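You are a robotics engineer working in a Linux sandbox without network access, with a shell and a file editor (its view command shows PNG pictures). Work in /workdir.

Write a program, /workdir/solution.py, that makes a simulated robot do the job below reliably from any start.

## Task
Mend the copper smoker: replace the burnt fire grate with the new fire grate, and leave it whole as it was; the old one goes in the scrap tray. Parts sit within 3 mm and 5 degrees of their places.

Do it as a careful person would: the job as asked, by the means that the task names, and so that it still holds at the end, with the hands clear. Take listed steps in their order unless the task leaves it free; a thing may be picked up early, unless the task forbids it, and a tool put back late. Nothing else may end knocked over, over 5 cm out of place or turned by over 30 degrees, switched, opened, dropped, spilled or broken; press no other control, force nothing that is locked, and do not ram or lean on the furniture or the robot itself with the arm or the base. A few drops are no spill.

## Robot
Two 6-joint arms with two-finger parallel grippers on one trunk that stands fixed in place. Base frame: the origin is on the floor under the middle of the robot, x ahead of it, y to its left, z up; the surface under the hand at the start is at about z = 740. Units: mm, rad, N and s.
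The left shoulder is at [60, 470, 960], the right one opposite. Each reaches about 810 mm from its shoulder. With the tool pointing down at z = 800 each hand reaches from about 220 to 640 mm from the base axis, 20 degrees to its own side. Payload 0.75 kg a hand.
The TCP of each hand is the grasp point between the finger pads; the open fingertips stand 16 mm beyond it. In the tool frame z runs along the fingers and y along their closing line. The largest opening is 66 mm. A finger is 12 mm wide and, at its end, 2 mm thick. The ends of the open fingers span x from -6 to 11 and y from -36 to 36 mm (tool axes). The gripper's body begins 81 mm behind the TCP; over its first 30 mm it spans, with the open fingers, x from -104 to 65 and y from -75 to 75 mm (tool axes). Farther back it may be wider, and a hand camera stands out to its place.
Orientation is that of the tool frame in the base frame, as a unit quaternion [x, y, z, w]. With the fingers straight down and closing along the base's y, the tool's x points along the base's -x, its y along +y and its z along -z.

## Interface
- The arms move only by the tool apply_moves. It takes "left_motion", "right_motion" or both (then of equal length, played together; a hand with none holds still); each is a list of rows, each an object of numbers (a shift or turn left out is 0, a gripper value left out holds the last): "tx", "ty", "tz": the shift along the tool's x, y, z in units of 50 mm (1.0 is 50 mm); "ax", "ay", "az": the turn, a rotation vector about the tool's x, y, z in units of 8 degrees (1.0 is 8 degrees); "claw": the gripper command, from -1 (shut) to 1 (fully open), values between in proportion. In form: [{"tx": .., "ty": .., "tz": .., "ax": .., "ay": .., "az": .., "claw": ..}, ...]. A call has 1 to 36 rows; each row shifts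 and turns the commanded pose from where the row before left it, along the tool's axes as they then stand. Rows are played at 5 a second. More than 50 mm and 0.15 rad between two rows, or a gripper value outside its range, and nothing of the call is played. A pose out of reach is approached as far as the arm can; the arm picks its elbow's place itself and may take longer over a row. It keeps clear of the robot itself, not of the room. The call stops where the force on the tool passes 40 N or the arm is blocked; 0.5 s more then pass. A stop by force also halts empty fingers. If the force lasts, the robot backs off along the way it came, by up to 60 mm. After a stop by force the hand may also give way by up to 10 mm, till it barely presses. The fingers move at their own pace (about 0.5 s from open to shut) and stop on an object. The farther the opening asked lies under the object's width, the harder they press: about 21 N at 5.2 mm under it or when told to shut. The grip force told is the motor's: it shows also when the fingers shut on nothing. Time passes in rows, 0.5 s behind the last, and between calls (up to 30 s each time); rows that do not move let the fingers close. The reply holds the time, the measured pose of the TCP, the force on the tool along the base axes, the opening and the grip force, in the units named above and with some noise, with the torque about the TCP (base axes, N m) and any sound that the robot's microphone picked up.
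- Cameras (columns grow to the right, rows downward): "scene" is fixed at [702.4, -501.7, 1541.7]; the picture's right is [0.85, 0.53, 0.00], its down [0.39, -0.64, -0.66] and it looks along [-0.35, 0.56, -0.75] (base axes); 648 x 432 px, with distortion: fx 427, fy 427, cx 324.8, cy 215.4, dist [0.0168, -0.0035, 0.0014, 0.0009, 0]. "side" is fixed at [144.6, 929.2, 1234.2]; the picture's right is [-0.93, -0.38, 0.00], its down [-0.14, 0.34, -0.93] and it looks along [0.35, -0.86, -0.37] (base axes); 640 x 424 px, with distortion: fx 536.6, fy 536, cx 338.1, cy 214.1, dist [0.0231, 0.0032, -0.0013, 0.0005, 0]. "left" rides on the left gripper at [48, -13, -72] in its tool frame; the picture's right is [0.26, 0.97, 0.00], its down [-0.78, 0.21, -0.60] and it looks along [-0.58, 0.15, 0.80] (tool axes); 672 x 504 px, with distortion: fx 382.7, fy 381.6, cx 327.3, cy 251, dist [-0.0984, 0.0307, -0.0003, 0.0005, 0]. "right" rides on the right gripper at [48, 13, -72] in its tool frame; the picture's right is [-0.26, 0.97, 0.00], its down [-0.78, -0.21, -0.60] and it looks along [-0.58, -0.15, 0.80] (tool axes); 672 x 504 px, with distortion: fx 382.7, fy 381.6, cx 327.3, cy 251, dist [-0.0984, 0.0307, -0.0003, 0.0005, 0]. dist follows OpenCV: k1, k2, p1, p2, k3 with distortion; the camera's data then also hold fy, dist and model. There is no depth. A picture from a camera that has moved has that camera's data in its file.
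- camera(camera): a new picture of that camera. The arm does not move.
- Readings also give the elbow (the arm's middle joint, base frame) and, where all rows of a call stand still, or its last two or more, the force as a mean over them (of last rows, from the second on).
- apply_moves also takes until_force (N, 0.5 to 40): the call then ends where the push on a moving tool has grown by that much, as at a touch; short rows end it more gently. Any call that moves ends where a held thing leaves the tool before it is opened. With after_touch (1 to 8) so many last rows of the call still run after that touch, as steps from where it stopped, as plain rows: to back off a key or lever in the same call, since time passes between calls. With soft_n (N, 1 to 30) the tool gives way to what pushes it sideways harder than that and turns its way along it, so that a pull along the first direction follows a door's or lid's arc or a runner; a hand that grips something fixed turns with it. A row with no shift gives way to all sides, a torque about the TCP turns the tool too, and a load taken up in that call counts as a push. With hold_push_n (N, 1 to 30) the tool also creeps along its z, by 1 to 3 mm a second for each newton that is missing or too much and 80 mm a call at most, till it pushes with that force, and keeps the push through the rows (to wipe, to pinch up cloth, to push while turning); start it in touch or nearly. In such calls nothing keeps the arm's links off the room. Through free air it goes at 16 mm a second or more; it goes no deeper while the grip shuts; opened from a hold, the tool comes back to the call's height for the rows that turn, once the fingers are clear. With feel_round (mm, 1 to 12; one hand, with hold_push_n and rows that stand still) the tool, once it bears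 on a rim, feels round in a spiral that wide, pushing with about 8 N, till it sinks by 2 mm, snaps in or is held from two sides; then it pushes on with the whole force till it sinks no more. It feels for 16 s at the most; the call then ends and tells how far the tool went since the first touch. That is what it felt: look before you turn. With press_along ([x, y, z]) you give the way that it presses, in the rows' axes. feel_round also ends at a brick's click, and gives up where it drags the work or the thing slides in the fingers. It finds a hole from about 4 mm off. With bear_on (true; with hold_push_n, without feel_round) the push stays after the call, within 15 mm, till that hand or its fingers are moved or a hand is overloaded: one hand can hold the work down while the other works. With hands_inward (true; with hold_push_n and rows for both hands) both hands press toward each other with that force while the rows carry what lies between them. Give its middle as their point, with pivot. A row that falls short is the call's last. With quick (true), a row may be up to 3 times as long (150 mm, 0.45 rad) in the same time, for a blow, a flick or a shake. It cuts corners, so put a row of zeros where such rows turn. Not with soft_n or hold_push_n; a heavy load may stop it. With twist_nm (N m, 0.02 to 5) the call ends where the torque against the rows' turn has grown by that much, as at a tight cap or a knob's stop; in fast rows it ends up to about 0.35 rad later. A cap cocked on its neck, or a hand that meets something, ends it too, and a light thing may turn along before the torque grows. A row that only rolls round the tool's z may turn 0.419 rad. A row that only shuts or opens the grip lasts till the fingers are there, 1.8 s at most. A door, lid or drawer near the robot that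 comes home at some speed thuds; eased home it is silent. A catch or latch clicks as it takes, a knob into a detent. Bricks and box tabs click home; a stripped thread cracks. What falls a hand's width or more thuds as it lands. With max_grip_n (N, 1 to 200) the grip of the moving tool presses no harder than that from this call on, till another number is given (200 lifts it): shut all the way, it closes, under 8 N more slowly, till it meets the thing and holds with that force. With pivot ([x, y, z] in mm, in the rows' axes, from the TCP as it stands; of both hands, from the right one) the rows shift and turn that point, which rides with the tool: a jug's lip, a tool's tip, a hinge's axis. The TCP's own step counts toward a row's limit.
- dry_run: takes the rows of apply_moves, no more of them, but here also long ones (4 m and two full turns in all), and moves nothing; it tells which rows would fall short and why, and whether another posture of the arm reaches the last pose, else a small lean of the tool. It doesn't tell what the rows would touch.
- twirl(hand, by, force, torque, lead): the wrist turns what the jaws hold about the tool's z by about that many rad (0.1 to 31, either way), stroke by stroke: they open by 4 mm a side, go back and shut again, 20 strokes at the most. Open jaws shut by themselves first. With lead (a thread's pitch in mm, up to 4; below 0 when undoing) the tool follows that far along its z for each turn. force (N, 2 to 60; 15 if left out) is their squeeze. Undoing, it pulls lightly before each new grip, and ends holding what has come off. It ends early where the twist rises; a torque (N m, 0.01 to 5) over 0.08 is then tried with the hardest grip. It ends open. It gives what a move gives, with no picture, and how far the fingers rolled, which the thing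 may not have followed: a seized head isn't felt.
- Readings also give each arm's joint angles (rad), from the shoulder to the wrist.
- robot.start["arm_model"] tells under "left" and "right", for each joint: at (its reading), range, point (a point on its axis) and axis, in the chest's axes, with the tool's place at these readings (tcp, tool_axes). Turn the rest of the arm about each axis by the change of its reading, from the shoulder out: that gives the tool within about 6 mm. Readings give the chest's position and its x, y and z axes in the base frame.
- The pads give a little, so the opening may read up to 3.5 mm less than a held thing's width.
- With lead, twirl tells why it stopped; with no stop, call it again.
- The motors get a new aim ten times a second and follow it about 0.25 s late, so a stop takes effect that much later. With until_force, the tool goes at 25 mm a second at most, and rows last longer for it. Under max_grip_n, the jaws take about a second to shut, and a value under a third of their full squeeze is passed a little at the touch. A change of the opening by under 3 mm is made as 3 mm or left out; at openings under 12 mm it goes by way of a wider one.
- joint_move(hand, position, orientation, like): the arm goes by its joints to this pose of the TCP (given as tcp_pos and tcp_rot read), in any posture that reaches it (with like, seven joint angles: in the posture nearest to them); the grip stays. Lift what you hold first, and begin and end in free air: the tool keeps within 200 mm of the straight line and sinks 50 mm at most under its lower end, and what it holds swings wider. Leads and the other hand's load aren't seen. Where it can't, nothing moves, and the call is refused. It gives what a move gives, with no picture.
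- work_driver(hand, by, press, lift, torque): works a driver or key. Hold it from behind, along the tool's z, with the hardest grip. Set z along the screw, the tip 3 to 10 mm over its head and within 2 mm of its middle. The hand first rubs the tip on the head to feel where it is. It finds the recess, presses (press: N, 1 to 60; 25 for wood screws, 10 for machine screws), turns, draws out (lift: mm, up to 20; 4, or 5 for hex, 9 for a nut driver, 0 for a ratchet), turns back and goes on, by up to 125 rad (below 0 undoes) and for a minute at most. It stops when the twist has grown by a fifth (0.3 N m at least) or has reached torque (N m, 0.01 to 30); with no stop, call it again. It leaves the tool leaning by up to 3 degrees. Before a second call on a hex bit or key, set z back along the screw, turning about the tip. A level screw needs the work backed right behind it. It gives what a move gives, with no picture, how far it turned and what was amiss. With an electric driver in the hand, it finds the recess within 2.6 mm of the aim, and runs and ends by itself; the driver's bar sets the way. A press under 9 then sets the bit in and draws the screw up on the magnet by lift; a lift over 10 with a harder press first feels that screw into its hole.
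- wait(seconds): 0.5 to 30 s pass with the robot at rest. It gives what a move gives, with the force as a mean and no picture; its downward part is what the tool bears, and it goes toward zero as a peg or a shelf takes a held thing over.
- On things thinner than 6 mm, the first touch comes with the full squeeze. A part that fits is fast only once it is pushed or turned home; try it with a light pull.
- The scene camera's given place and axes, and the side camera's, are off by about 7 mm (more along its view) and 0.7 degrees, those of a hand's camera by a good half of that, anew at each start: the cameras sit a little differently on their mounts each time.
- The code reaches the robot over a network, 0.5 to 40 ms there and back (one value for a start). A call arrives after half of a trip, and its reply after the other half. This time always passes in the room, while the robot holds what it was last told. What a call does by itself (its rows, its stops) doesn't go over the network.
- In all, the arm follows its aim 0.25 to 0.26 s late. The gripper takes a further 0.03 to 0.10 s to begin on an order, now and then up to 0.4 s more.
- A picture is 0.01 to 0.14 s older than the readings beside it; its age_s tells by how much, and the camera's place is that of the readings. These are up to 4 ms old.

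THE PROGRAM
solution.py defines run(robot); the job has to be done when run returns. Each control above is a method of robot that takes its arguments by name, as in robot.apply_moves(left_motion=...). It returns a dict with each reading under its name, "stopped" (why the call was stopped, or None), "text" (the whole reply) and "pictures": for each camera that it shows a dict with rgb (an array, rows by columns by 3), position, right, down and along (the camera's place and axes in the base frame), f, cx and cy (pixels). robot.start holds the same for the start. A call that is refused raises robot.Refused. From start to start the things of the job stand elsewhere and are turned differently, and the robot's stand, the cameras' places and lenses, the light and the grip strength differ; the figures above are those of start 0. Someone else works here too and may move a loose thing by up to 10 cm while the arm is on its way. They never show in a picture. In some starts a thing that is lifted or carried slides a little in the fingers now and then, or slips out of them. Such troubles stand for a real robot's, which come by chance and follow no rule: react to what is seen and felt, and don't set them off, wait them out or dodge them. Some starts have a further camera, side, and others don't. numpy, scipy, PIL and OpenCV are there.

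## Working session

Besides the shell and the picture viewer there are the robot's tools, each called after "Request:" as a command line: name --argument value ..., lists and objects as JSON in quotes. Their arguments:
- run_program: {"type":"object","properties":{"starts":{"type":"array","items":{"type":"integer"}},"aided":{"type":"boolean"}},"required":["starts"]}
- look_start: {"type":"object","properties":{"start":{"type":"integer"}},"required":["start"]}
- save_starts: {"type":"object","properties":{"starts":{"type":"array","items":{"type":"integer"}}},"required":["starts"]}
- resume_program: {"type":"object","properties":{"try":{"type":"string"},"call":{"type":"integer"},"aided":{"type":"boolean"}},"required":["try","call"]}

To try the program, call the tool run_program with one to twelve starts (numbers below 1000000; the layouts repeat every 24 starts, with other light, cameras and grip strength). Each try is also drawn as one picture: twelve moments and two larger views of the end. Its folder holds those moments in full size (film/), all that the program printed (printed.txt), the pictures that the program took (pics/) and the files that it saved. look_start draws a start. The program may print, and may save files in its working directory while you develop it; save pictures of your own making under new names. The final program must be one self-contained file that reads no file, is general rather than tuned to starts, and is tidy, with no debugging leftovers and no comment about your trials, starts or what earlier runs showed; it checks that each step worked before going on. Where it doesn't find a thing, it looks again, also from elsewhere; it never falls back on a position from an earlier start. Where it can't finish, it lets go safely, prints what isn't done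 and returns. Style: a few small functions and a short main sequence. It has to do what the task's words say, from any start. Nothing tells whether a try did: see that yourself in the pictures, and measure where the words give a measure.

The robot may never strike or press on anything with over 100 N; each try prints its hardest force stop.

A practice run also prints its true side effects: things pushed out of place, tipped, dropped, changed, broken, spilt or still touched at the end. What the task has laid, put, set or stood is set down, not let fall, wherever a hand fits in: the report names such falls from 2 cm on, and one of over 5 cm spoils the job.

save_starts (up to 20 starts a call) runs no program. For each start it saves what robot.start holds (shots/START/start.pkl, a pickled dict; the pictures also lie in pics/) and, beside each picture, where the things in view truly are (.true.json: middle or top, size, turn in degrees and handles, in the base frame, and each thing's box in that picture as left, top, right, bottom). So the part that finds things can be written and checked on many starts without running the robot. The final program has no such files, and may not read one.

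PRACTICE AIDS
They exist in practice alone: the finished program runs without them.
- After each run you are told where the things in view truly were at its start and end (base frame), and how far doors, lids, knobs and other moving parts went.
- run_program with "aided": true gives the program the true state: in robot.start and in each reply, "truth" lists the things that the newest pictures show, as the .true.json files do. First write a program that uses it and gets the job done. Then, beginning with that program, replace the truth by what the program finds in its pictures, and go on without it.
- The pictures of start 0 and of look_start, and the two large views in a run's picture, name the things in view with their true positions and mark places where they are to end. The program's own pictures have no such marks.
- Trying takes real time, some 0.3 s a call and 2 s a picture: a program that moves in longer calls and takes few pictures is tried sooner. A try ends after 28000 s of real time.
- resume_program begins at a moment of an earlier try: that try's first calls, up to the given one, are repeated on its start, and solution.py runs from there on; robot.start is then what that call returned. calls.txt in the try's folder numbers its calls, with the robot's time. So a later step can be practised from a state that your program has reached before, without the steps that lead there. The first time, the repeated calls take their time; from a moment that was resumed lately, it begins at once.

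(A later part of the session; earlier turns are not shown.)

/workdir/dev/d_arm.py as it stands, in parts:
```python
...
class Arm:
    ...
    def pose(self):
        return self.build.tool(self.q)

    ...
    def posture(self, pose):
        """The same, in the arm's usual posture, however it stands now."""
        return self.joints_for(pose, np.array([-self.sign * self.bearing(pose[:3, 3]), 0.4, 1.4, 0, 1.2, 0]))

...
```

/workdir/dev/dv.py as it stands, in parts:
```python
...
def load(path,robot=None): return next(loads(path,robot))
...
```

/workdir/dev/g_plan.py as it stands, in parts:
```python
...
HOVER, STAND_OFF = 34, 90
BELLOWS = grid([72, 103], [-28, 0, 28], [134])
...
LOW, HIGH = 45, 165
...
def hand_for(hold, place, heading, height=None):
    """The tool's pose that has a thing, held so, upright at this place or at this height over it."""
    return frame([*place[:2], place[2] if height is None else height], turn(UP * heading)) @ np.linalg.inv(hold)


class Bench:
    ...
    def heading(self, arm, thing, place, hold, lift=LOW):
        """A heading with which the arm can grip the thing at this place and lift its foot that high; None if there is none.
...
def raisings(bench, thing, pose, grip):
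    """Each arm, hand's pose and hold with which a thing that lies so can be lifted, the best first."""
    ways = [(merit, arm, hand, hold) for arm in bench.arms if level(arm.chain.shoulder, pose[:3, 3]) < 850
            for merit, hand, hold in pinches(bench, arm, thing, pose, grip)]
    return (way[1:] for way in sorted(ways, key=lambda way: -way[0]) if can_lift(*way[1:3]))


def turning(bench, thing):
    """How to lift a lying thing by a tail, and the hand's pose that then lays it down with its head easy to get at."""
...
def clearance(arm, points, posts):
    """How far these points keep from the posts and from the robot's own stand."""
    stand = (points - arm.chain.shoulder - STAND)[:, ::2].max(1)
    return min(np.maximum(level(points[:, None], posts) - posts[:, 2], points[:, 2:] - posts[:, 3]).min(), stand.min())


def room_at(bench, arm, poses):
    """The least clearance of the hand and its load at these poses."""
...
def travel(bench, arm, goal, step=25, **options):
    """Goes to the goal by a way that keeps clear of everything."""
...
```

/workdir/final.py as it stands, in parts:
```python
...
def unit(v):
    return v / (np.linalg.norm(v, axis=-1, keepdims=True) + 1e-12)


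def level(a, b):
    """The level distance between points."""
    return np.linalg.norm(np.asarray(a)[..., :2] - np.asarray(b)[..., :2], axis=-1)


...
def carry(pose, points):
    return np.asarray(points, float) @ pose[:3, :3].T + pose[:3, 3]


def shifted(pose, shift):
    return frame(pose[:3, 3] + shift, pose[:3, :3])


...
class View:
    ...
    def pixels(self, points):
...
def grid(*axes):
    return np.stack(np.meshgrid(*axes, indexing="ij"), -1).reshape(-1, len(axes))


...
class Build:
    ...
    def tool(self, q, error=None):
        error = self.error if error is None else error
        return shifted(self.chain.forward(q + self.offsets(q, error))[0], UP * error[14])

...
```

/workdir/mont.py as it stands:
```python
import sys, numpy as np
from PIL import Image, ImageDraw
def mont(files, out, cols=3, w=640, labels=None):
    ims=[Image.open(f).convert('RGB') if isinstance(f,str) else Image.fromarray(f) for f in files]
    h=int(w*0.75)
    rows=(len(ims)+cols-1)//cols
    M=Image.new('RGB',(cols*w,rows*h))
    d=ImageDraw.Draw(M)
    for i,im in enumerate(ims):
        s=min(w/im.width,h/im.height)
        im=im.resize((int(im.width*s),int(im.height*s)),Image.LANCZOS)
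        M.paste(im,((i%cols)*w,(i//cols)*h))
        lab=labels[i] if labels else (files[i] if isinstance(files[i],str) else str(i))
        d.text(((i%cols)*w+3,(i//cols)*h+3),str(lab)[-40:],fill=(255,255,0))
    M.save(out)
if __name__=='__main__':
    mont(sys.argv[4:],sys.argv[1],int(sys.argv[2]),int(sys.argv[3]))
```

View /workdir/runs/077_start101/film.png

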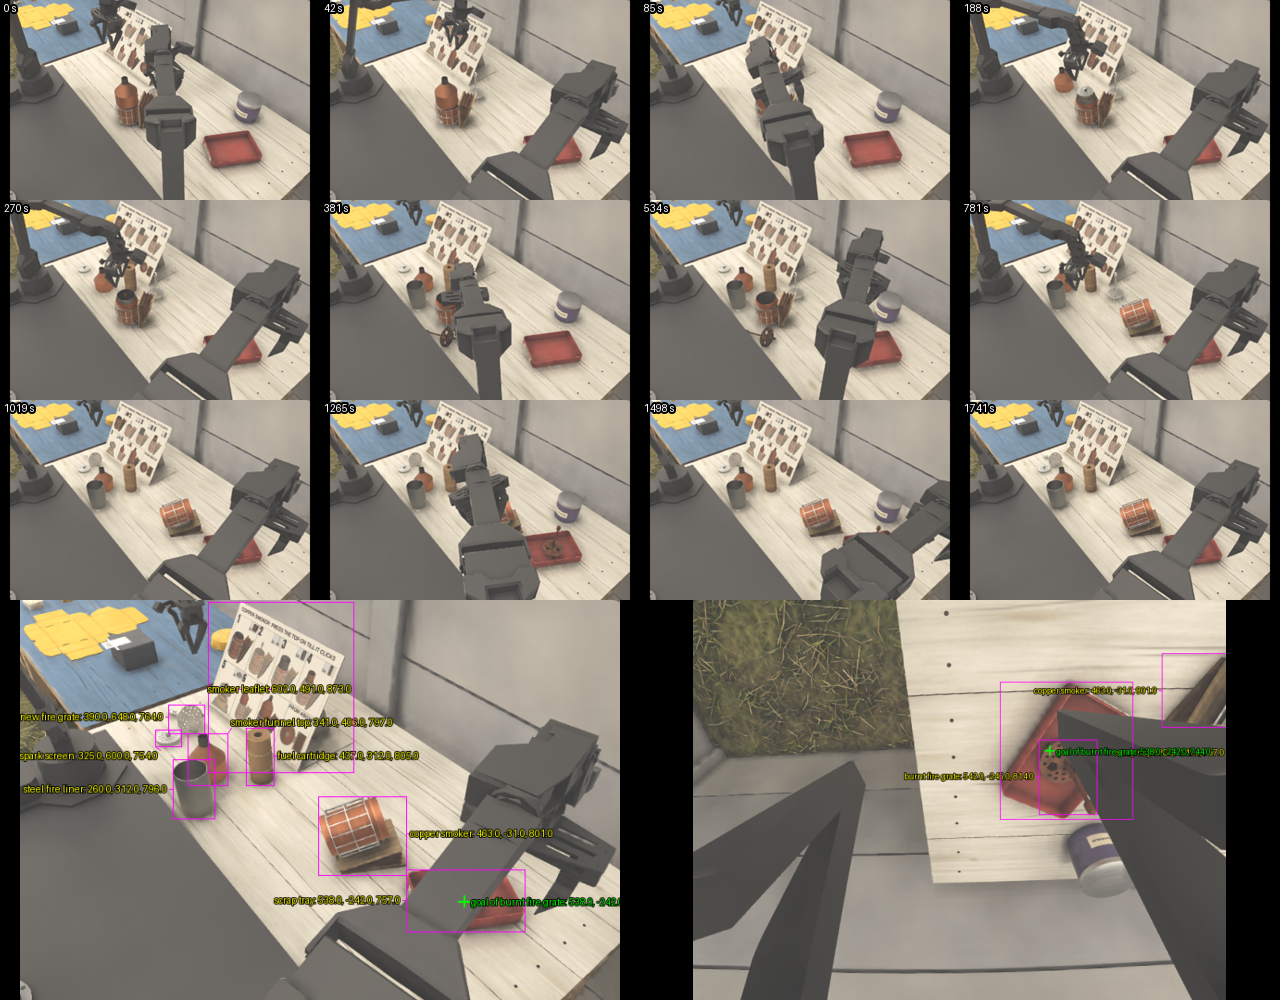

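```bash
cd /workdir; cd runs/077_start101; ls pics | grep png | awk -F_ '$1>=268 && $1<=345' | tr '\n' ' '; ls film; sed -n '268,312p' calls.txt | tr '\n' ';' | cut -c1-1400; cd ../..; python3 mont.py v/a.png 3 448 $(ls runs/077_start101/pics/*.png | awk -F/ '{split($4,a,"_"); if (a[1]+0>=272 && a[1]+0<=335) print}' | head -12)
```

```text
268_left.png 270_left.png 272_left.png 274_left.png 277_right.png 280_right.png 282_right.png 284_right.png 286_right.png 288_right.png 290_right.png 292_right.png 295_right.png 297_right.png 299_right.png 301_right.png 303_right.png 305_right.png 307_right.png 309_right.png 315_left.png 317_left.png 339_right.png 341_right.png 00_0s.png
01_42s.png
02_85s.png
03_188s.png
04_270s.png
05_381s.png
06_534s.png
07_781s.png
08_1019s.png
09_1265s.png
10_1498s.png
11_1741s.png
268 553.4 s camera;269 555.7 s apply_moves;270 555.7 s camera;271 591.2 s apply_moves;272 592.8 s apply_moves;273 600.5 s apply_moves;274 606.0 s apply_moves;275 606.1 s camera;276 609.1 s apply_moves;277 609.1 s camera;278 610.5 s apply_moves;279 612.7 s apply_moves;280 613.6 s apply_moves;281 614.5 s apply_moves;282 616.0 s apply_moves;283 618.7 s apply_moves;284 627.8 s apply_moves;285 635.5 s apply_moves;286 639.4 s apply_moves;287 643.0 s apply_moves;288 643.9 s apply_moves;289 645.4 s apply_moves;290 647.5 s apply_moves;291 649.2 s apply_moves;292 657.7 s apply_moves;293 663.6 s apply_moves;294 665.1 s apply_moves;295 672.9 s apply_moves;296 678.6 s apply_moves;297 678.6 s camera;298 681.7 s apply_moves;299 681.7 s camera;300 683.2 s apply_moves;301 685.5 s apply_moves;302 687.0 s apply_moves;303 689.7 s apply_moves;304 699.1 s apply_moves;305 706.8 s apply_moves;306 714.5 s apply_moves;307 721.1 s apply_moves;308 721.1 s camera;309 723.2 s apply_moves;310 725.2 s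 apply_moves;311 726.9 s apply_moves;312 727.8 s apply_moves;
```

View /workdir/v/a.png

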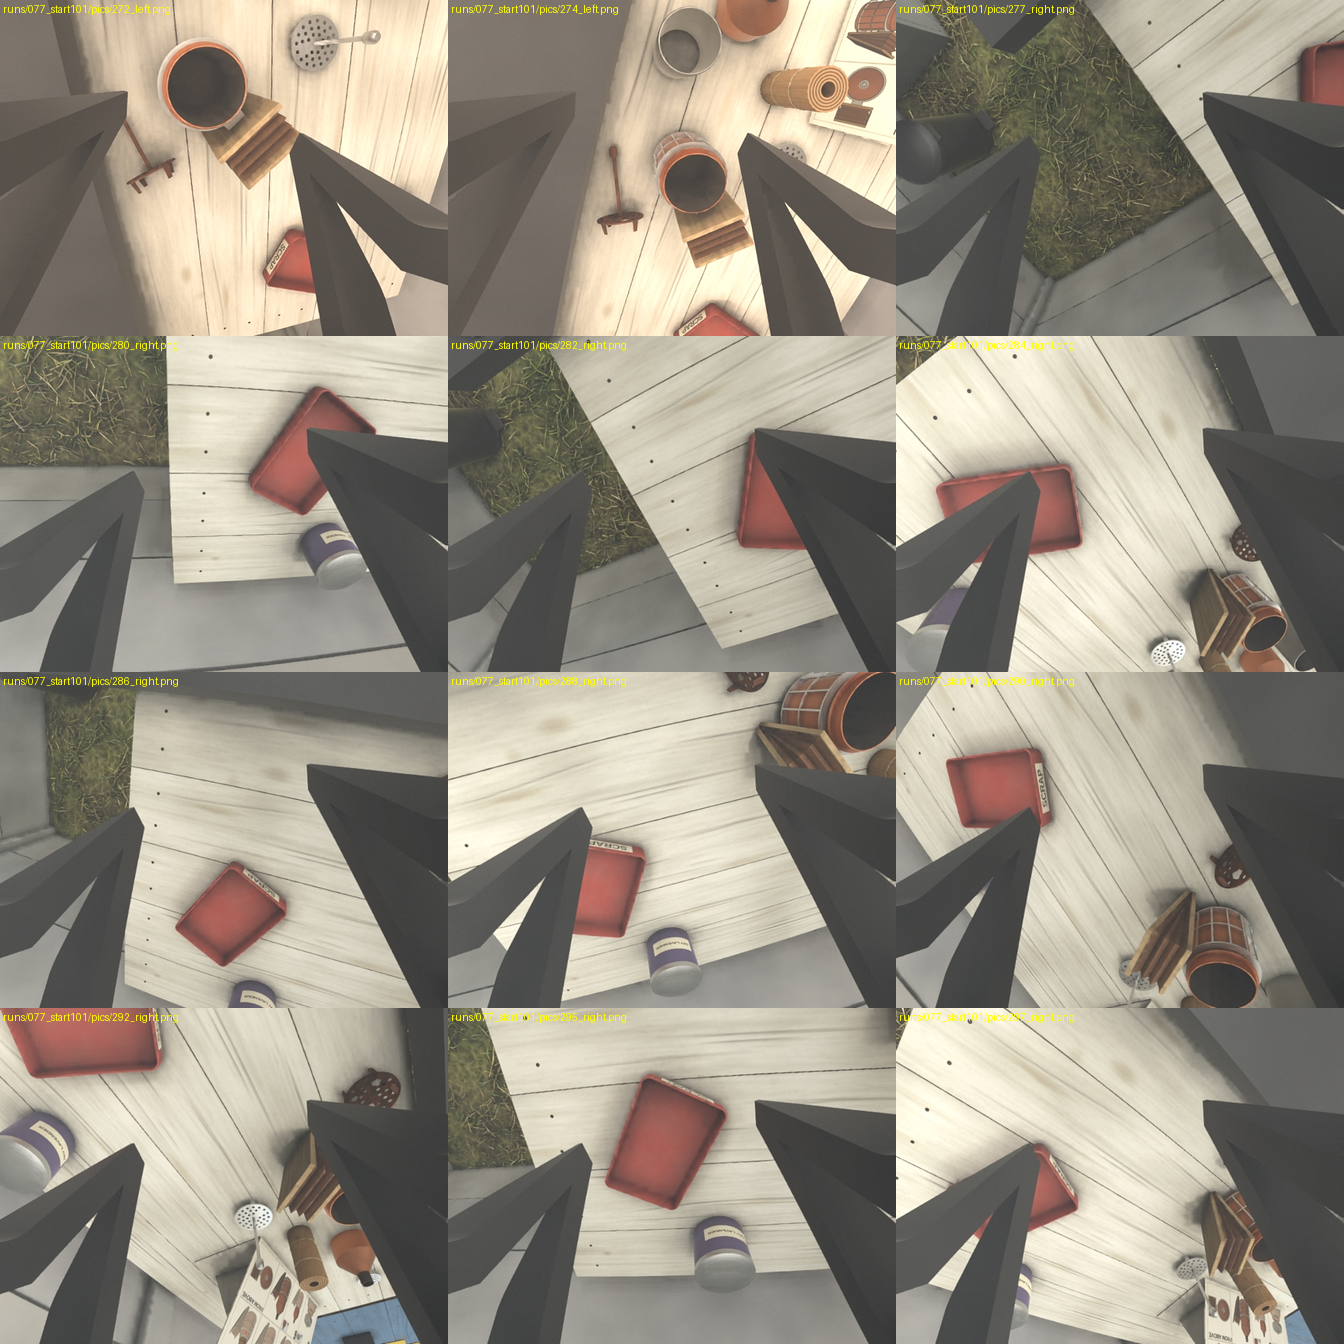

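```bash
cd /workdir; python3 mont.py v/a.png 3 448 $(ls runs/077_start101/pics/*.png | awk -F/ '{split($4,a,"_"); if (a[1]+0>=315) print}' | head -6); grep -n "MISH\|^CK" runs/077_start101/log.txt | head -3
```

```text
1:CK 188 smo
17:MISHAP the burnt grate is not where it was smo
24:CK 271 smo
```

View /workdir/v/a.png

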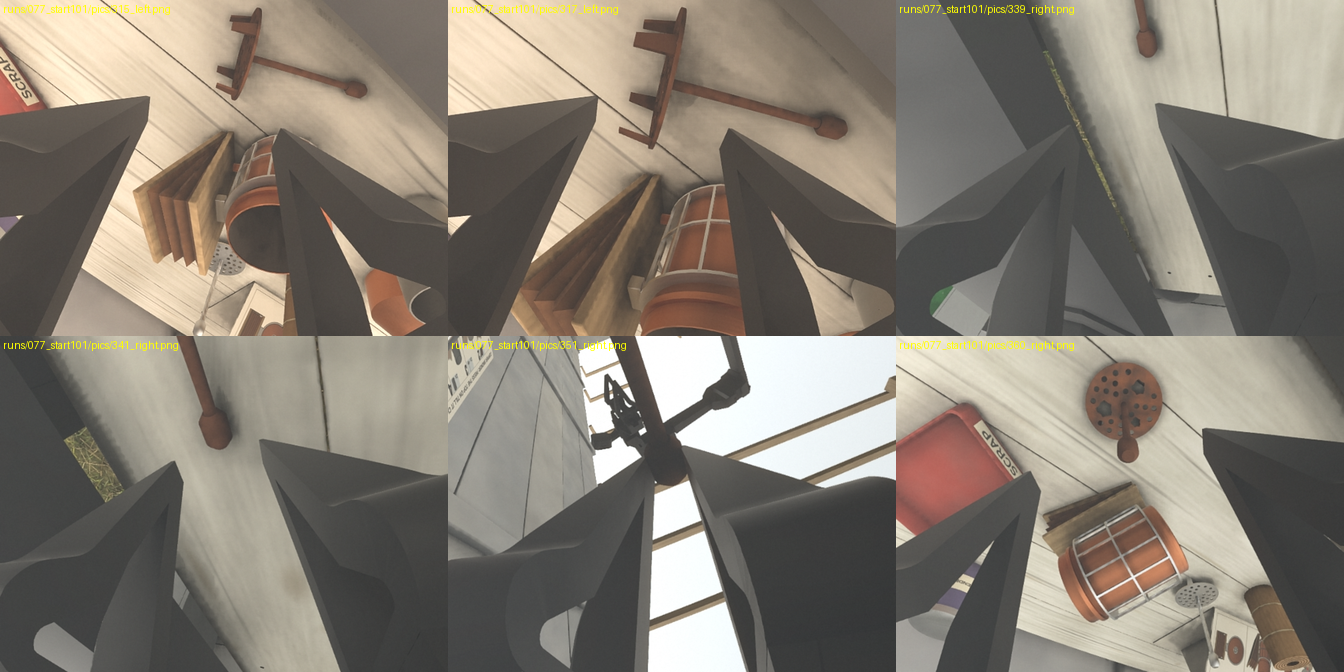

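```bash
cd /workdir; cat dev/sol_run.py; cat dev/a_kin.py | sed -n 36,200p; ls runs/077_start101; cat runs/077_start101/film/../solution.py | head -5
```

```text
import sys; sys.path.insert(0,'/workdir/dev')
import i_main, d_arm
from dv import *
import traceback
def run(robot):
    robot=Proxy(robot); survey=i_main.survey
    def logged(*a):
        r=survey(*a); dump((*r,robot.truth),'survey2.pkl'); return r
    i_main.survey=logged
    try: i_main.run(robot)
    except Exception: print(traceback.format_exc()[-500:])
    dump(d_arm.LOG,'LOG.pkl')

def carry(pose, points):
    return np.asarray(points, float) @ pose[:3, :3].T + pose[:3, 3]


def shifted(pose, shift):
    return frame(pose[:3, 3] + shift, pose[:3, :3])


def nudged(pose, step):
    """The pose shifted by step[:3] and turned about its own origin by step[3:], in base axes."""
    return frame(pose[:3, 3] + step[:3], turn(step[3:]) @ pose[:3, :3])


def gap(a, b):
    """The step that takes pose b to pose a."""
    return np.r_[a[:3, 3] - b[:3, 3], turn_of(a[:3, :3] @ b[:3, :3].T)]


def heading_of(pose):
    return np.arctan2(pose[1, 0], pose[0, 0])


def hand_axes(heading, lean=0.0):
    """Tool axes: fingers down, leaning toward the heading, and closing level across it."""
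    return turn(UP * heading) @ turn([0, -lean, 0]) @ np.diag([-1.0, 1.0, -1.0])


class Chain:
    """The nominal kinematics of one arm."""

    def __init__(self, model, chest):
        self.at = np.array(model["at"])[JOINTS]
        self.range = np.array(model["range"])[JOINTS]
        self.points = carry(chest, np.array(model["point"])[JOINTS])
        self.axes = unit(np.array(model["axis"])[JOINTS]) @ chest[:3, :3].T
        self.tool = chest @ frame(model["tcp"], np.transpose(model["tool_axes"]))
        self.shoulder = self.points[1]

    def forward(self, q):
        """The tool's pose and its Jacobian at these joint angles."""
        pose, points, axes = np.eye(4), [], []
        for point, axis, spin in zip(self.points, self.axes, turn(self.axes * (q - self.at)[:, None])):
            points.append(carry(pose, point))
            axes.append(pose[:3, :3] @ axis)
            link = np.eye(4)
            link[:3, :3], link[:3, 3] = spin, point - spin @ point
            pose = pose @ link
        pose = pose @ self.tool
        return pose, np.c_[np.cross(axes, pose[:3, 3] - np.array(points)), axes].T

    def inverse(self, pose, q):
        """The joint angles near q that give this pose, or None."""
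        for _ in range(40):
            now, jacobian = self.forward(q)
            miss = gap(pose, now)
            if np.abs(miss[:3]).max() < 0.01 and np.abs(miss[3:]).max() < 1e-4:
                return q
            step = np.linalg.lstsq(jacobian, miss, rcond=None)[0]
            q = q + step * min(1, 0.4 / np.abs(step).max())
        return None
FITS.pkl
calls.txt
ck188.pkl
ck271.pkl
ck292.pkl
ck317.pkl
ck339.pkl
ck372.pkl
ck407.pkl
film
film.png
log.txt
pics
printed.txt
solution.py
stock1.pkl
stock2.pkl
stock3.pkl
stock4.pkl
stock5.pkl
stock6.pkl
import sys; sys.path.insert(0,'/workdir/dev')
from xl import *
def run(robot): go_on(robot,'/workdir/runs/076_start101/ck188.pkl',first=False)
```

```bash
cd /workdir; cat > /tmp/a8.py <<'E'
from xl import *
import g_plan,h_job
n,tr,(b,_)=load('/workdir/runs/077_start101/ck292.pkl')
arm=b.arms[1]; t=b.old
print(arm.chain.points.round(),arm.chain.axes.round(2),arm.chain.tool[:3,3],arm.chain.at,arm.chain.range,sep='\n')
a,hand,hold=next(raisings(b,t,t.pose,t.grip)); print(a.side,hand.round(2))
arm.q=arm.posture(shifted(hand,UP*LOW)); arm.load,arm.hold,arm.pinch=t,hold,t.grip; t.pose=arm.pose@hold
place=np.array([324,-124,740.]); h=b.heading(arm,t,place,hold); goal=hand_for(hold,place,h,740+LOW); print(goal.round(2))
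def follow(path,**k):
    print(len(path))
    for q in path[::6]+[path[-1]]:
        p=arm.build.tool(q); print(p[:3,3].round(),p[:3,2].round(2),'wrist',carry(p,WRIST).round(),q.round(2),round(room_at(b,arm,[p])))
arm.follow=follow
travel(b,arm,goal,step=18)
print(b.body.place,carry(b.bellows,BELLOWS).round())
E
./py /tmp/a8.py; python3 mont.py v/a.png 2 672 start0/pics/000_side.png start0/pics/000_scene.png runs/077_start101/pics/351_right.png runs/077_start101/film/07_781s.png
```

```text
[[  60. -470.  912.]
 [  60. -470.  960.]
 [ 180. -299. 1184.]
 [ 294. -138. 1215.]
 [ 351.  -57. 1230.]
 [ 350.  -58. 1125.]]
[[ 0.    0.    1.  ]
 [-0.82  0.58  0.  ]
 [-0.82  0.58  0.  ]
 [ 0.57  0.81  0.15]
 [-0.82  0.58  0.  ]
 [-0.01 -0.01 -1.  ]]
[ 349.12  -59.16 1030.4 ]
[0.96 0.55 0.86 0.   1.74 0.95]
[[-3.05  3.05]
 [-1.82  1.22]
 [ 0.03  3.11]
 [-3.05  3.05]
 [-1.83  2.2 ]
 [-3.05  3.05]]
right [[  0.07   0.95  -0.3  254.14]
 [  1.    -0.06   0.03 -89.09]
 [  0.01  -0.3   -0.95 762.29]
 [  0.     0.     0.     1.  ]]
[[  -0.06   -0.98   -0.21  326.9 ]
 [   0.26   -0.22    0.94 -136.88]
 [  -0.96   -0.      0.27  915.47]
 [   0.      0.      0.      1.  ]]
135
[253. -89. 808.] [-0.31  0.04 -0.95] wrist [314. -97. 999.] [0.96 0.57 1.65 0.37 1.08 2.44] 17
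[250. -85. 815.] [-0.36  0.1  -0.93] wrist [ 321. -104. 1001.] [0.94 0.56 1.66 0.45 1.08 2.25] 16
[247. -80. 823.] [-0.41  0.16 -0.9 ] wrist [ 328. -112. 1003.] [0.91 0.55 1.67 0.54 1.09 2.04] 12
[245. -75. 833.] [-0.45  0.23 -0.86] wrist [ 335. -121. 1005.] [0.89 0.53 1.68 0.64 1.1  1.82] 10
[245. -68. 845.] [-0.49  0.32 -0.81] wrist [ 343. -131. 1008.] [0.86 0.52 1.69 0.75 1.11 1.58] 11
[247. -60. 860.] [-0.52  0.41 -0.75] wrist [ 351. -142. 1010.] [0.83 0.51 1.71 0.87 1.12 1.3 ] 15
[253. -51. 879.] [-0.53  0.52 -0.67] wrist [ 359. -155. 1013.] [0.8  0.49 1.72 1.01 1.13 1.  ] 23
[263. -43. 901.] [-0.52  0.63 -0.58] wrist [ 367. -169. 1016.] [0.76 0.48 1.74 1.15 1.15 0.68] 35
[278. -37. 926.] [-0.49  0.74 -0.47] wrist [ 376. -184. 1019.] [0.72 0.46 1.76 1.3  1.16 0.34] 55
[297. -33. 952.] [-0.43  0.83 -0.35] wrist [ 383. -199. 1023.] [ 0.68  0.44  1.78  1.46  1.17 -0.01] 72
[320. -33. 980.] [-0.35  0.91 -0.23] wrist [ 390. -215. 1026.] [ 0.64  0.42  1.8   1.61  1.19 -0.36] 66
[ 345.  -37. 1006.] [-0.25  0.96 -0.11] wrist [ 396. -230. 1029.] [ 0.61  0.41  1.81  1.76  1.2  -0.7 ] 88
[ 371.  -46. 1031.] [-0.15  0.99 -0.  ] wrist [ 400. -244. 1031.] [ 0.57  0.39  1.83  1.9   1.21 -1.01] 107
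[ 396.  -59. 1053.] [-0.04  0.99  0.1 ] wrist [ 404. -257. 1034.] [ 0.54  0.37  1.85  2.03  1.23 -1.31] 95
[ 419.  -73. 1072.] [0.06 0.98 0.18] wrist [ 407. -269. 1036.] [ 0.51  0.36  1.86  2.15  1.24 -1.57] 80
[ 439.  -89. 1089.] [0.15 0.96 0.26] wrist [ 410. -280. 1038.] [ 0.48  0.35  1.87  2.25  1.25 -1.81] 88
[ 457. -106. 1103.] [0.23 0.92 0.32] wrist [ 412. -290. 1039.] [ 0.46  0.34  1.88  2.35  1.25 -2.02] 105
[ 473. -123. 1115.] [0.3  0.88 0.37] wrist [ 413. -299. 1041.] [ 0.44  0.33  1.89  2.43  1.26 -2.22] 122
[ 483. -137. 1118.] [0.35 0.85 0.4 ] wrist [ 414. -306. 1037.] [ 0.42  0.33  1.91  2.49  1.28 -2.39] 127
[ 462. -126. 1070.] [0.25 0.9  0.35] wrist [ 412. -307. 1000.] [ 0.42  0.4   1.94  2.38  1.37 -2.47] 117
[ 422. -120. 1008.] [0.1  0.95 0.29] wrist [ 403. -310.  951.] [ 0.42  0.51  1.99  2.23  1.5  -2.57] 102
[ 374. -124.  954.] [-0.07  0.96  0.26] wrist [ 388. -317.  902.] [ 0.42  0.62  2.04  2.06  1.63 -2.69] 62
[ 337. -133.  922.] [-0.18  0.95  0.26] wrist [ 373. -323.  870.] [ 0.42  0.7   2.08  1.95  1.72 -2.77] 52
[ 327. -137.  915.] [-0.21  0.94  0.27] wrist [ 369. -325.  862.] [ 0.42  0.72  2.09  1.92  1.75 -2.79] 45
[317.74 145.67 740.03] [[343.  73. 874.]
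 [364.  91. 874.]
 [385. 109. 874.]
 [362.  49. 874.]
 [384.  67. 874.]
 [405.  85. 874.]]
```

View /workdir/v/a.png

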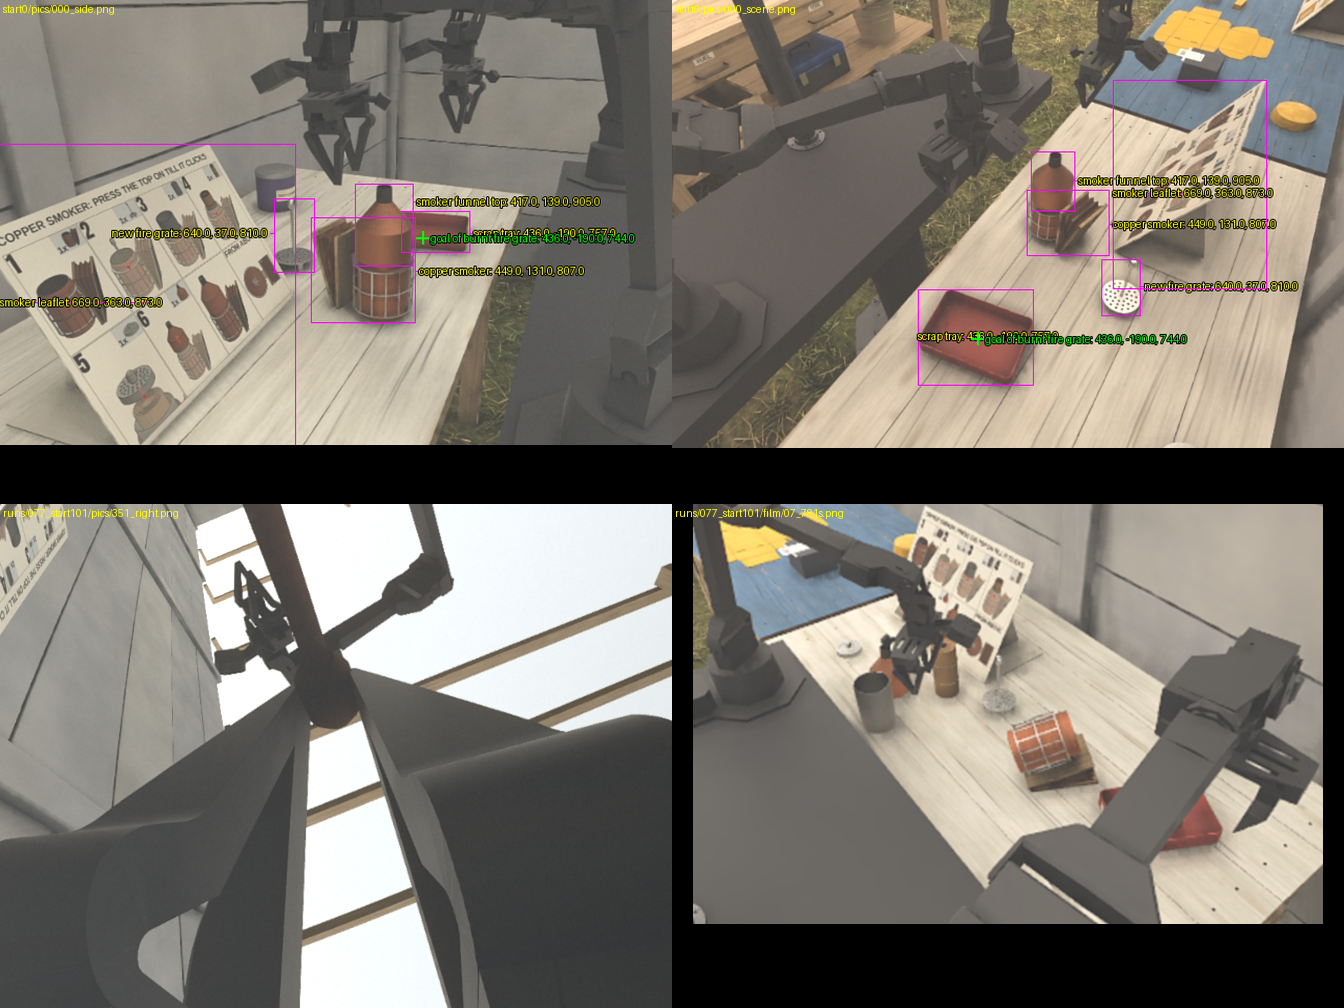

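```bash
cd /workdir; cat > /tmp/a9.py <<'E'
from xl import *
import g_plan,h_job
n,tr,(b,_)=load('/workdir/runs/077_start101/ck271.pkl')
t=b.old
(tail,arm,hand,hold),laid=turning(b,t); print(arm.side,hand.round(2),laid.round(2),sep='\n')
posts=b.posts(t); posts=posts[level(posts,b.body.place)<150]
def fine(arm,p):
    body=grid(np.linspace(-104,65,18),np.linspace(-75,75,16),[-81,-96,-111])
    rear=grid(np.linspace(-104,65,18),np.linspace(-75,75,16),[-130,-150])
    cam=np.array([54,-13*arm.sign,-80])+30*unit(grid([-1,0,1],[-1,.01,1],[-1,0,1]))
    out=[clearance(arm,carry(p,x),posts) for x in (body,rear,cam)]
    if arm.load:
        a=np.arange(36)*np.pi/18
        pts=np.vstack([np.c_[39*np.cos(a),39*np.sin(a),0*a+z] for z in (0,19)]+[grid([0],[0],np.arange(0,141,10))])
        out.append(clearance(arm,carry(p@arm.hold,pts),posts))
    return np.round(out)
def mk(arm):
  def follow(path,**k):
    print('--',len(path))
    for q in path[::5]+[path[-1]]:
        p=arm.build.tool(q); print(p[:3,3].round(),p[:3,2].round(2),'j6',q[5].round(2),round(room_at(b,arm,[p])),fine(arm,p))
    arm.q=path[-1]
    if arm.load: arm.load.pose=arm.pose@arm.hold
  arm.follow=follow
mk(arm)
arm.q=arm.posture(hand); arm.load,arm.hold,arm.pinch=t,hold,tail
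arm.go(shifted(arm.pose,UP*LOW),step=12)
travel(b,arm,shifted(laid,UP*LOW),step=15)
arm.go(shifted(laid,UP*2),step=12); arm.load=None
arm.go(shifted(arm.pose,-laid[:3,2]*HOVER),step=12); arm.go(shifted(arm.pose,UP*STAND_OFF))
travel(b,arm,arm.home)
E
./py /tmp/a9.py; sed -n '284,296p' runs/077_start101/calls.txt | tr '\n' ';'
```

```text
left
[[ -0.93  -0.35   0.09 240.47]
 [ -0.36   0.9   -0.25  40.19]
 [  0.01  -0.27  -0.96 815.98]
 [  0.     0.     0.     1.  ]]
[[  0.99  -0.15   0.05 262.01]
 [ -0.16  -0.95   0.26  11.47]
 [  0.01  -0.27  -0.96 815.98]
 [  0.     0.     0.     1.  ]]
-- 5
[240.  40. 823.] [ 0.09 -0.25 -0.96] j6 1.51 -28 [20. 61. 35.  8.]
[240.  40. 861.] [ 0.09 -0.25 -0.96] j6 1.52 -28 [52. 91. 73.  8.]
-- 88
[241.  39. 861.] [ 0.09 -0.25 -0.97] j6 1.49 -25 [51. 93. 73. 12.]
[242.  35. 863.] [ 0.08 -0.23 -0.97] j6 1.33 -6 [54. 99. 73. 14.]
[244.  31. 865.] [ 0.08 -0.2  -0.98] j6 1.16 -18 [ 59. 103.  73.  14.]
[246.  27. 868.] [ 0.07 -0.18 -0.98] j6 0.97 -30 [ 63. 107.  73.  -4.]
[248.  23. 871.] [ 0.07 -0.15 -0.99] j6 0.76 -23 [ 67. 111.  75. -20.]
[250.  19. 874.] [ 0.07 -0.12 -0.99] j6 0.52 -28 [ 72. 117.  78. -10.]
[253.  15. 879.] [ 0.07 -0.08 -0.99] j6 0.26 -13 [ 79. 127.  80. -16.]
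[255.  11. 883.] [ 0.07 -0.04 -1.  ] j6 -0.02 -17 [ 86. 133.  78. -21.]
[258.   8. 888.] [ 0.07  0.   -1.  ] j6 -0.31 -12 [ 94. 140.  74.  10.]
[260.   5. 894.] [ 0.07  0.04 -1.  ] j6 -0.59 18 [100. 146.  72.  38.]
[262.   4. 899.] [ 0.07  0.08 -0.99] j6 -0.87 41 [104. 148.  81.  40.]
[263.   3. 905.] [ 0.07  0.12 -0.99] j6 -1.13 38 [107. 151.  88.  35.]
[264.   2. 910.] [ 0.07  0.15 -0.99] j6 -1.36 33 [110. 153.  94.  33.]
[265.   2. 914.] [ 0.07  0.18 -0.98] j6 -1.57 29 [112. 155.  98.  28.]
[266.   3. 919.] [ 0.07  0.21 -0.98] j6 -1.75 28 [114. 156. 102.  27.]
[266.   3. 922.] [ 0.07  0.23 -0.97] j6 -1.92 29 [116. 157. 104.  28.]
[266.   4. 926.] [ 0.07  0.26 -0.96] j6 -2.07 28 [118. 159. 105.  30.]
[263.   9. 876.] [ 0.06  0.26 -0.96] j6 -2.06 23 [ 77. 117.  55.  28.]
[262.  11. 861.] [ 0.05  0.26 -0.96] j6 -2.06 13 [ 64. 104.  44.  27.]
-- 5
[262.  11. 854.] [ 0.05  0.26 -0.96] j6 -2.06 7 [60. 99. 41. 27.]
[262.  11. 818.] [ 0.05  0.26 -0.96] j6 -2.05 -30 [32. 71. 23. 27.]
-- 4
[262.  10. 825.] [ 0.05  0.26 -0.96] j6 -2.05 -14 [37. 75. 25.]
[260.   3. 851.] [ 0.05  0.26 -0.96] j6 -2.05 10 [59. 99. 43.]
-- 5
[260.   3. 865.] [ 0.05  0.26 -0.96] j6 -2.06 20 [ 70. 110.  51.]
[260.   3. 941.] [ 0.05  0.26 -0.96] j6 -2.09 61 [128. 172. 119.]
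-- 61
[258.   7. 953.] [ 0.05  0.26 -0.96] j6 -2.09 70 [137. 184. 131.]
[ 244.   42. 1046.] [ 0.05  0.26 -0.96] j6 -2.12 147 [230. 277. 225.]
[ 240.   67. 1090.] [ 0.04  0.26 -0.96] j6 -2.06 191 [272. 319. 269.]
[ 248.   93. 1090.] [ 0.01  0.26 -0.97] j6 -1.86 191 [270. 317. 270.]
[ 259.  123. 1090.] [-0.02  0.25 -0.97] j6 -1.64 192 [268. 315. 272.]
[ 271.  160. 1090.] [-0.06  0.23 -0.97] j6 -1.39 193 [267. 315. 273.]
[ 285.  202. 1090.] [-0.09  0.19 -0.98] j6 -1.12 189 [269. 317. 274.]
[ 299.  246. 1090.] [-0.1   0.14 -0.98] j6 -0.86 191 [273. 322. 274.]
[ 314.  289. 1090.] [-0.1   0.09 -0.99] j6 -0.62 192 [279. 328. 273.]
[ 327.  328. 1090.] [-0.08  0.05 -1.  ] j6 -0.41 182 [285. 334. 271.]
[ 338.  361. 1090.] [-0.05  0.02 -1.  ] j6 -0.24 187 [290. 339. 269.]
[ 347.  388. 1090.] [-0.02  0.01 -1.  ] j6 -0.1 191 [294. 343. 276.]
[ 353.  408. 1090.] [ 0. -0. -1.] j6 0.01 193 [297. 346. 275.]
[ 353.  408. 1090.] [ 0. -0. -1.] j6 0.01 193 [297. 346. 275.]
284 627.8 s apply_moves;285 635.5 s apply_moves;286 639.4 s apply_moves;287 643.0 s apply_moves;288 643.9 s apply_moves;289 645.4 s apply_moves;290 647.5 s apply_moves;291 649.2 s apply_moves;292 657.7 s apply_moves;293 663.6 s apply_moves;294 665.1 s apply_moves;295 672.9 s apply_moves;296 678.6 s apply_moves;
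```

```bash
cd /workdir
grep hunt runs/077_start101/log.txt | sed -n 6,20p; cat > /tmp/a1.py <<'E'
from xl import *
import cv2,sys
views,b=load(sys.argv[1])
P=np.array([eval(sys.argv[2])],float)
tiles=[]
for i,v in enumerate(views):
    px=v.pixels(P)[0]
    if 0<px[0]<672 and 0<px[1]<504 and (P[0]-v.eye)@v.pose[:3,2]>0:
        im=cv2.resize(v.rgb[...,::-1],(448,336)).copy(); cv2.putText(im,str(i),(5,20),0,.7,(0,255,0),2); cv2.circle(im,tuple(np.int32(px/1.5)),4,(0,255,255),1); tiles.append(im)
while len(tiles)%3: tiles.append(0*tiles[0])
cv2.imwrite('/workdir/v/a.png',np.vstack([np.hstack(tiles[k:k+3]) for k in range(0,len(tiles),3)]))
E
./py /tmp/a1.py runs/077_start101/stock2.pkl 390,648,764
```

```text
hunt new @291.6 123.7 742.5 d(291.6 123.7 742.5) t(0.0 0.0) 0.17
hunt new @330.6 120.4 856.9 d(330.6 120.4 856.9) t(0.1 0.0) 0.08
hunt new @324.0 127.3 844.3 d(324.0 127.3 844.3) t(-0.0 0.0) 0.08
hunt new @535.8 480.2 739.5 d(535.8 480.2 739.5) t(0.0 0.0) 0.22
hunt new @486.1 399.4 781.6 d(486.1 399.4 781.6) t(16.0 -52.9) 0.30
hunt new @491.1 -28.4 743.1 d(491.1 -28.4 743.1) t(-0.0 0.0) 0.17
hunt new @513.6 -107.2 784.9 d(513.6 -107.2 784.9) t(-48.9 25.7) 0.26
hunt new @292.2 126.2 739.9 d(292.2 126.2 739.9) t(0.0 -0.0) 0.17
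hunt new @330.8 120.0 857.1 d(330.8 120.0 857.1) t(-0.0 -0.0) 0.09
hunt new @330.1 130.5 842.9 d(330.1 130.5 842.9) t(0.1 0.0) 0.07
hunt new @530.6 478.1 743.5 d(530.6 478.1 743.5) t(0.0 -0.0) 0.22
hunt new @487.8 399.9 781.7 d(487.8 399.9 781.7) t(15.3 -53.1) 0.31
hunt new @495.5 -28.0 740.0 d(495.5 -28.0 740.0) t(-0.0 0.2) 0.18
hunt new @513.5 -106.8 785.9 d(513.5 -106.8 785.9) t(-48.8 25.4) 0.29
hunt new @291.6 127.7 746.6 d(291.6 127.7 746.6) t(-0.0 0.0) 0.17
```

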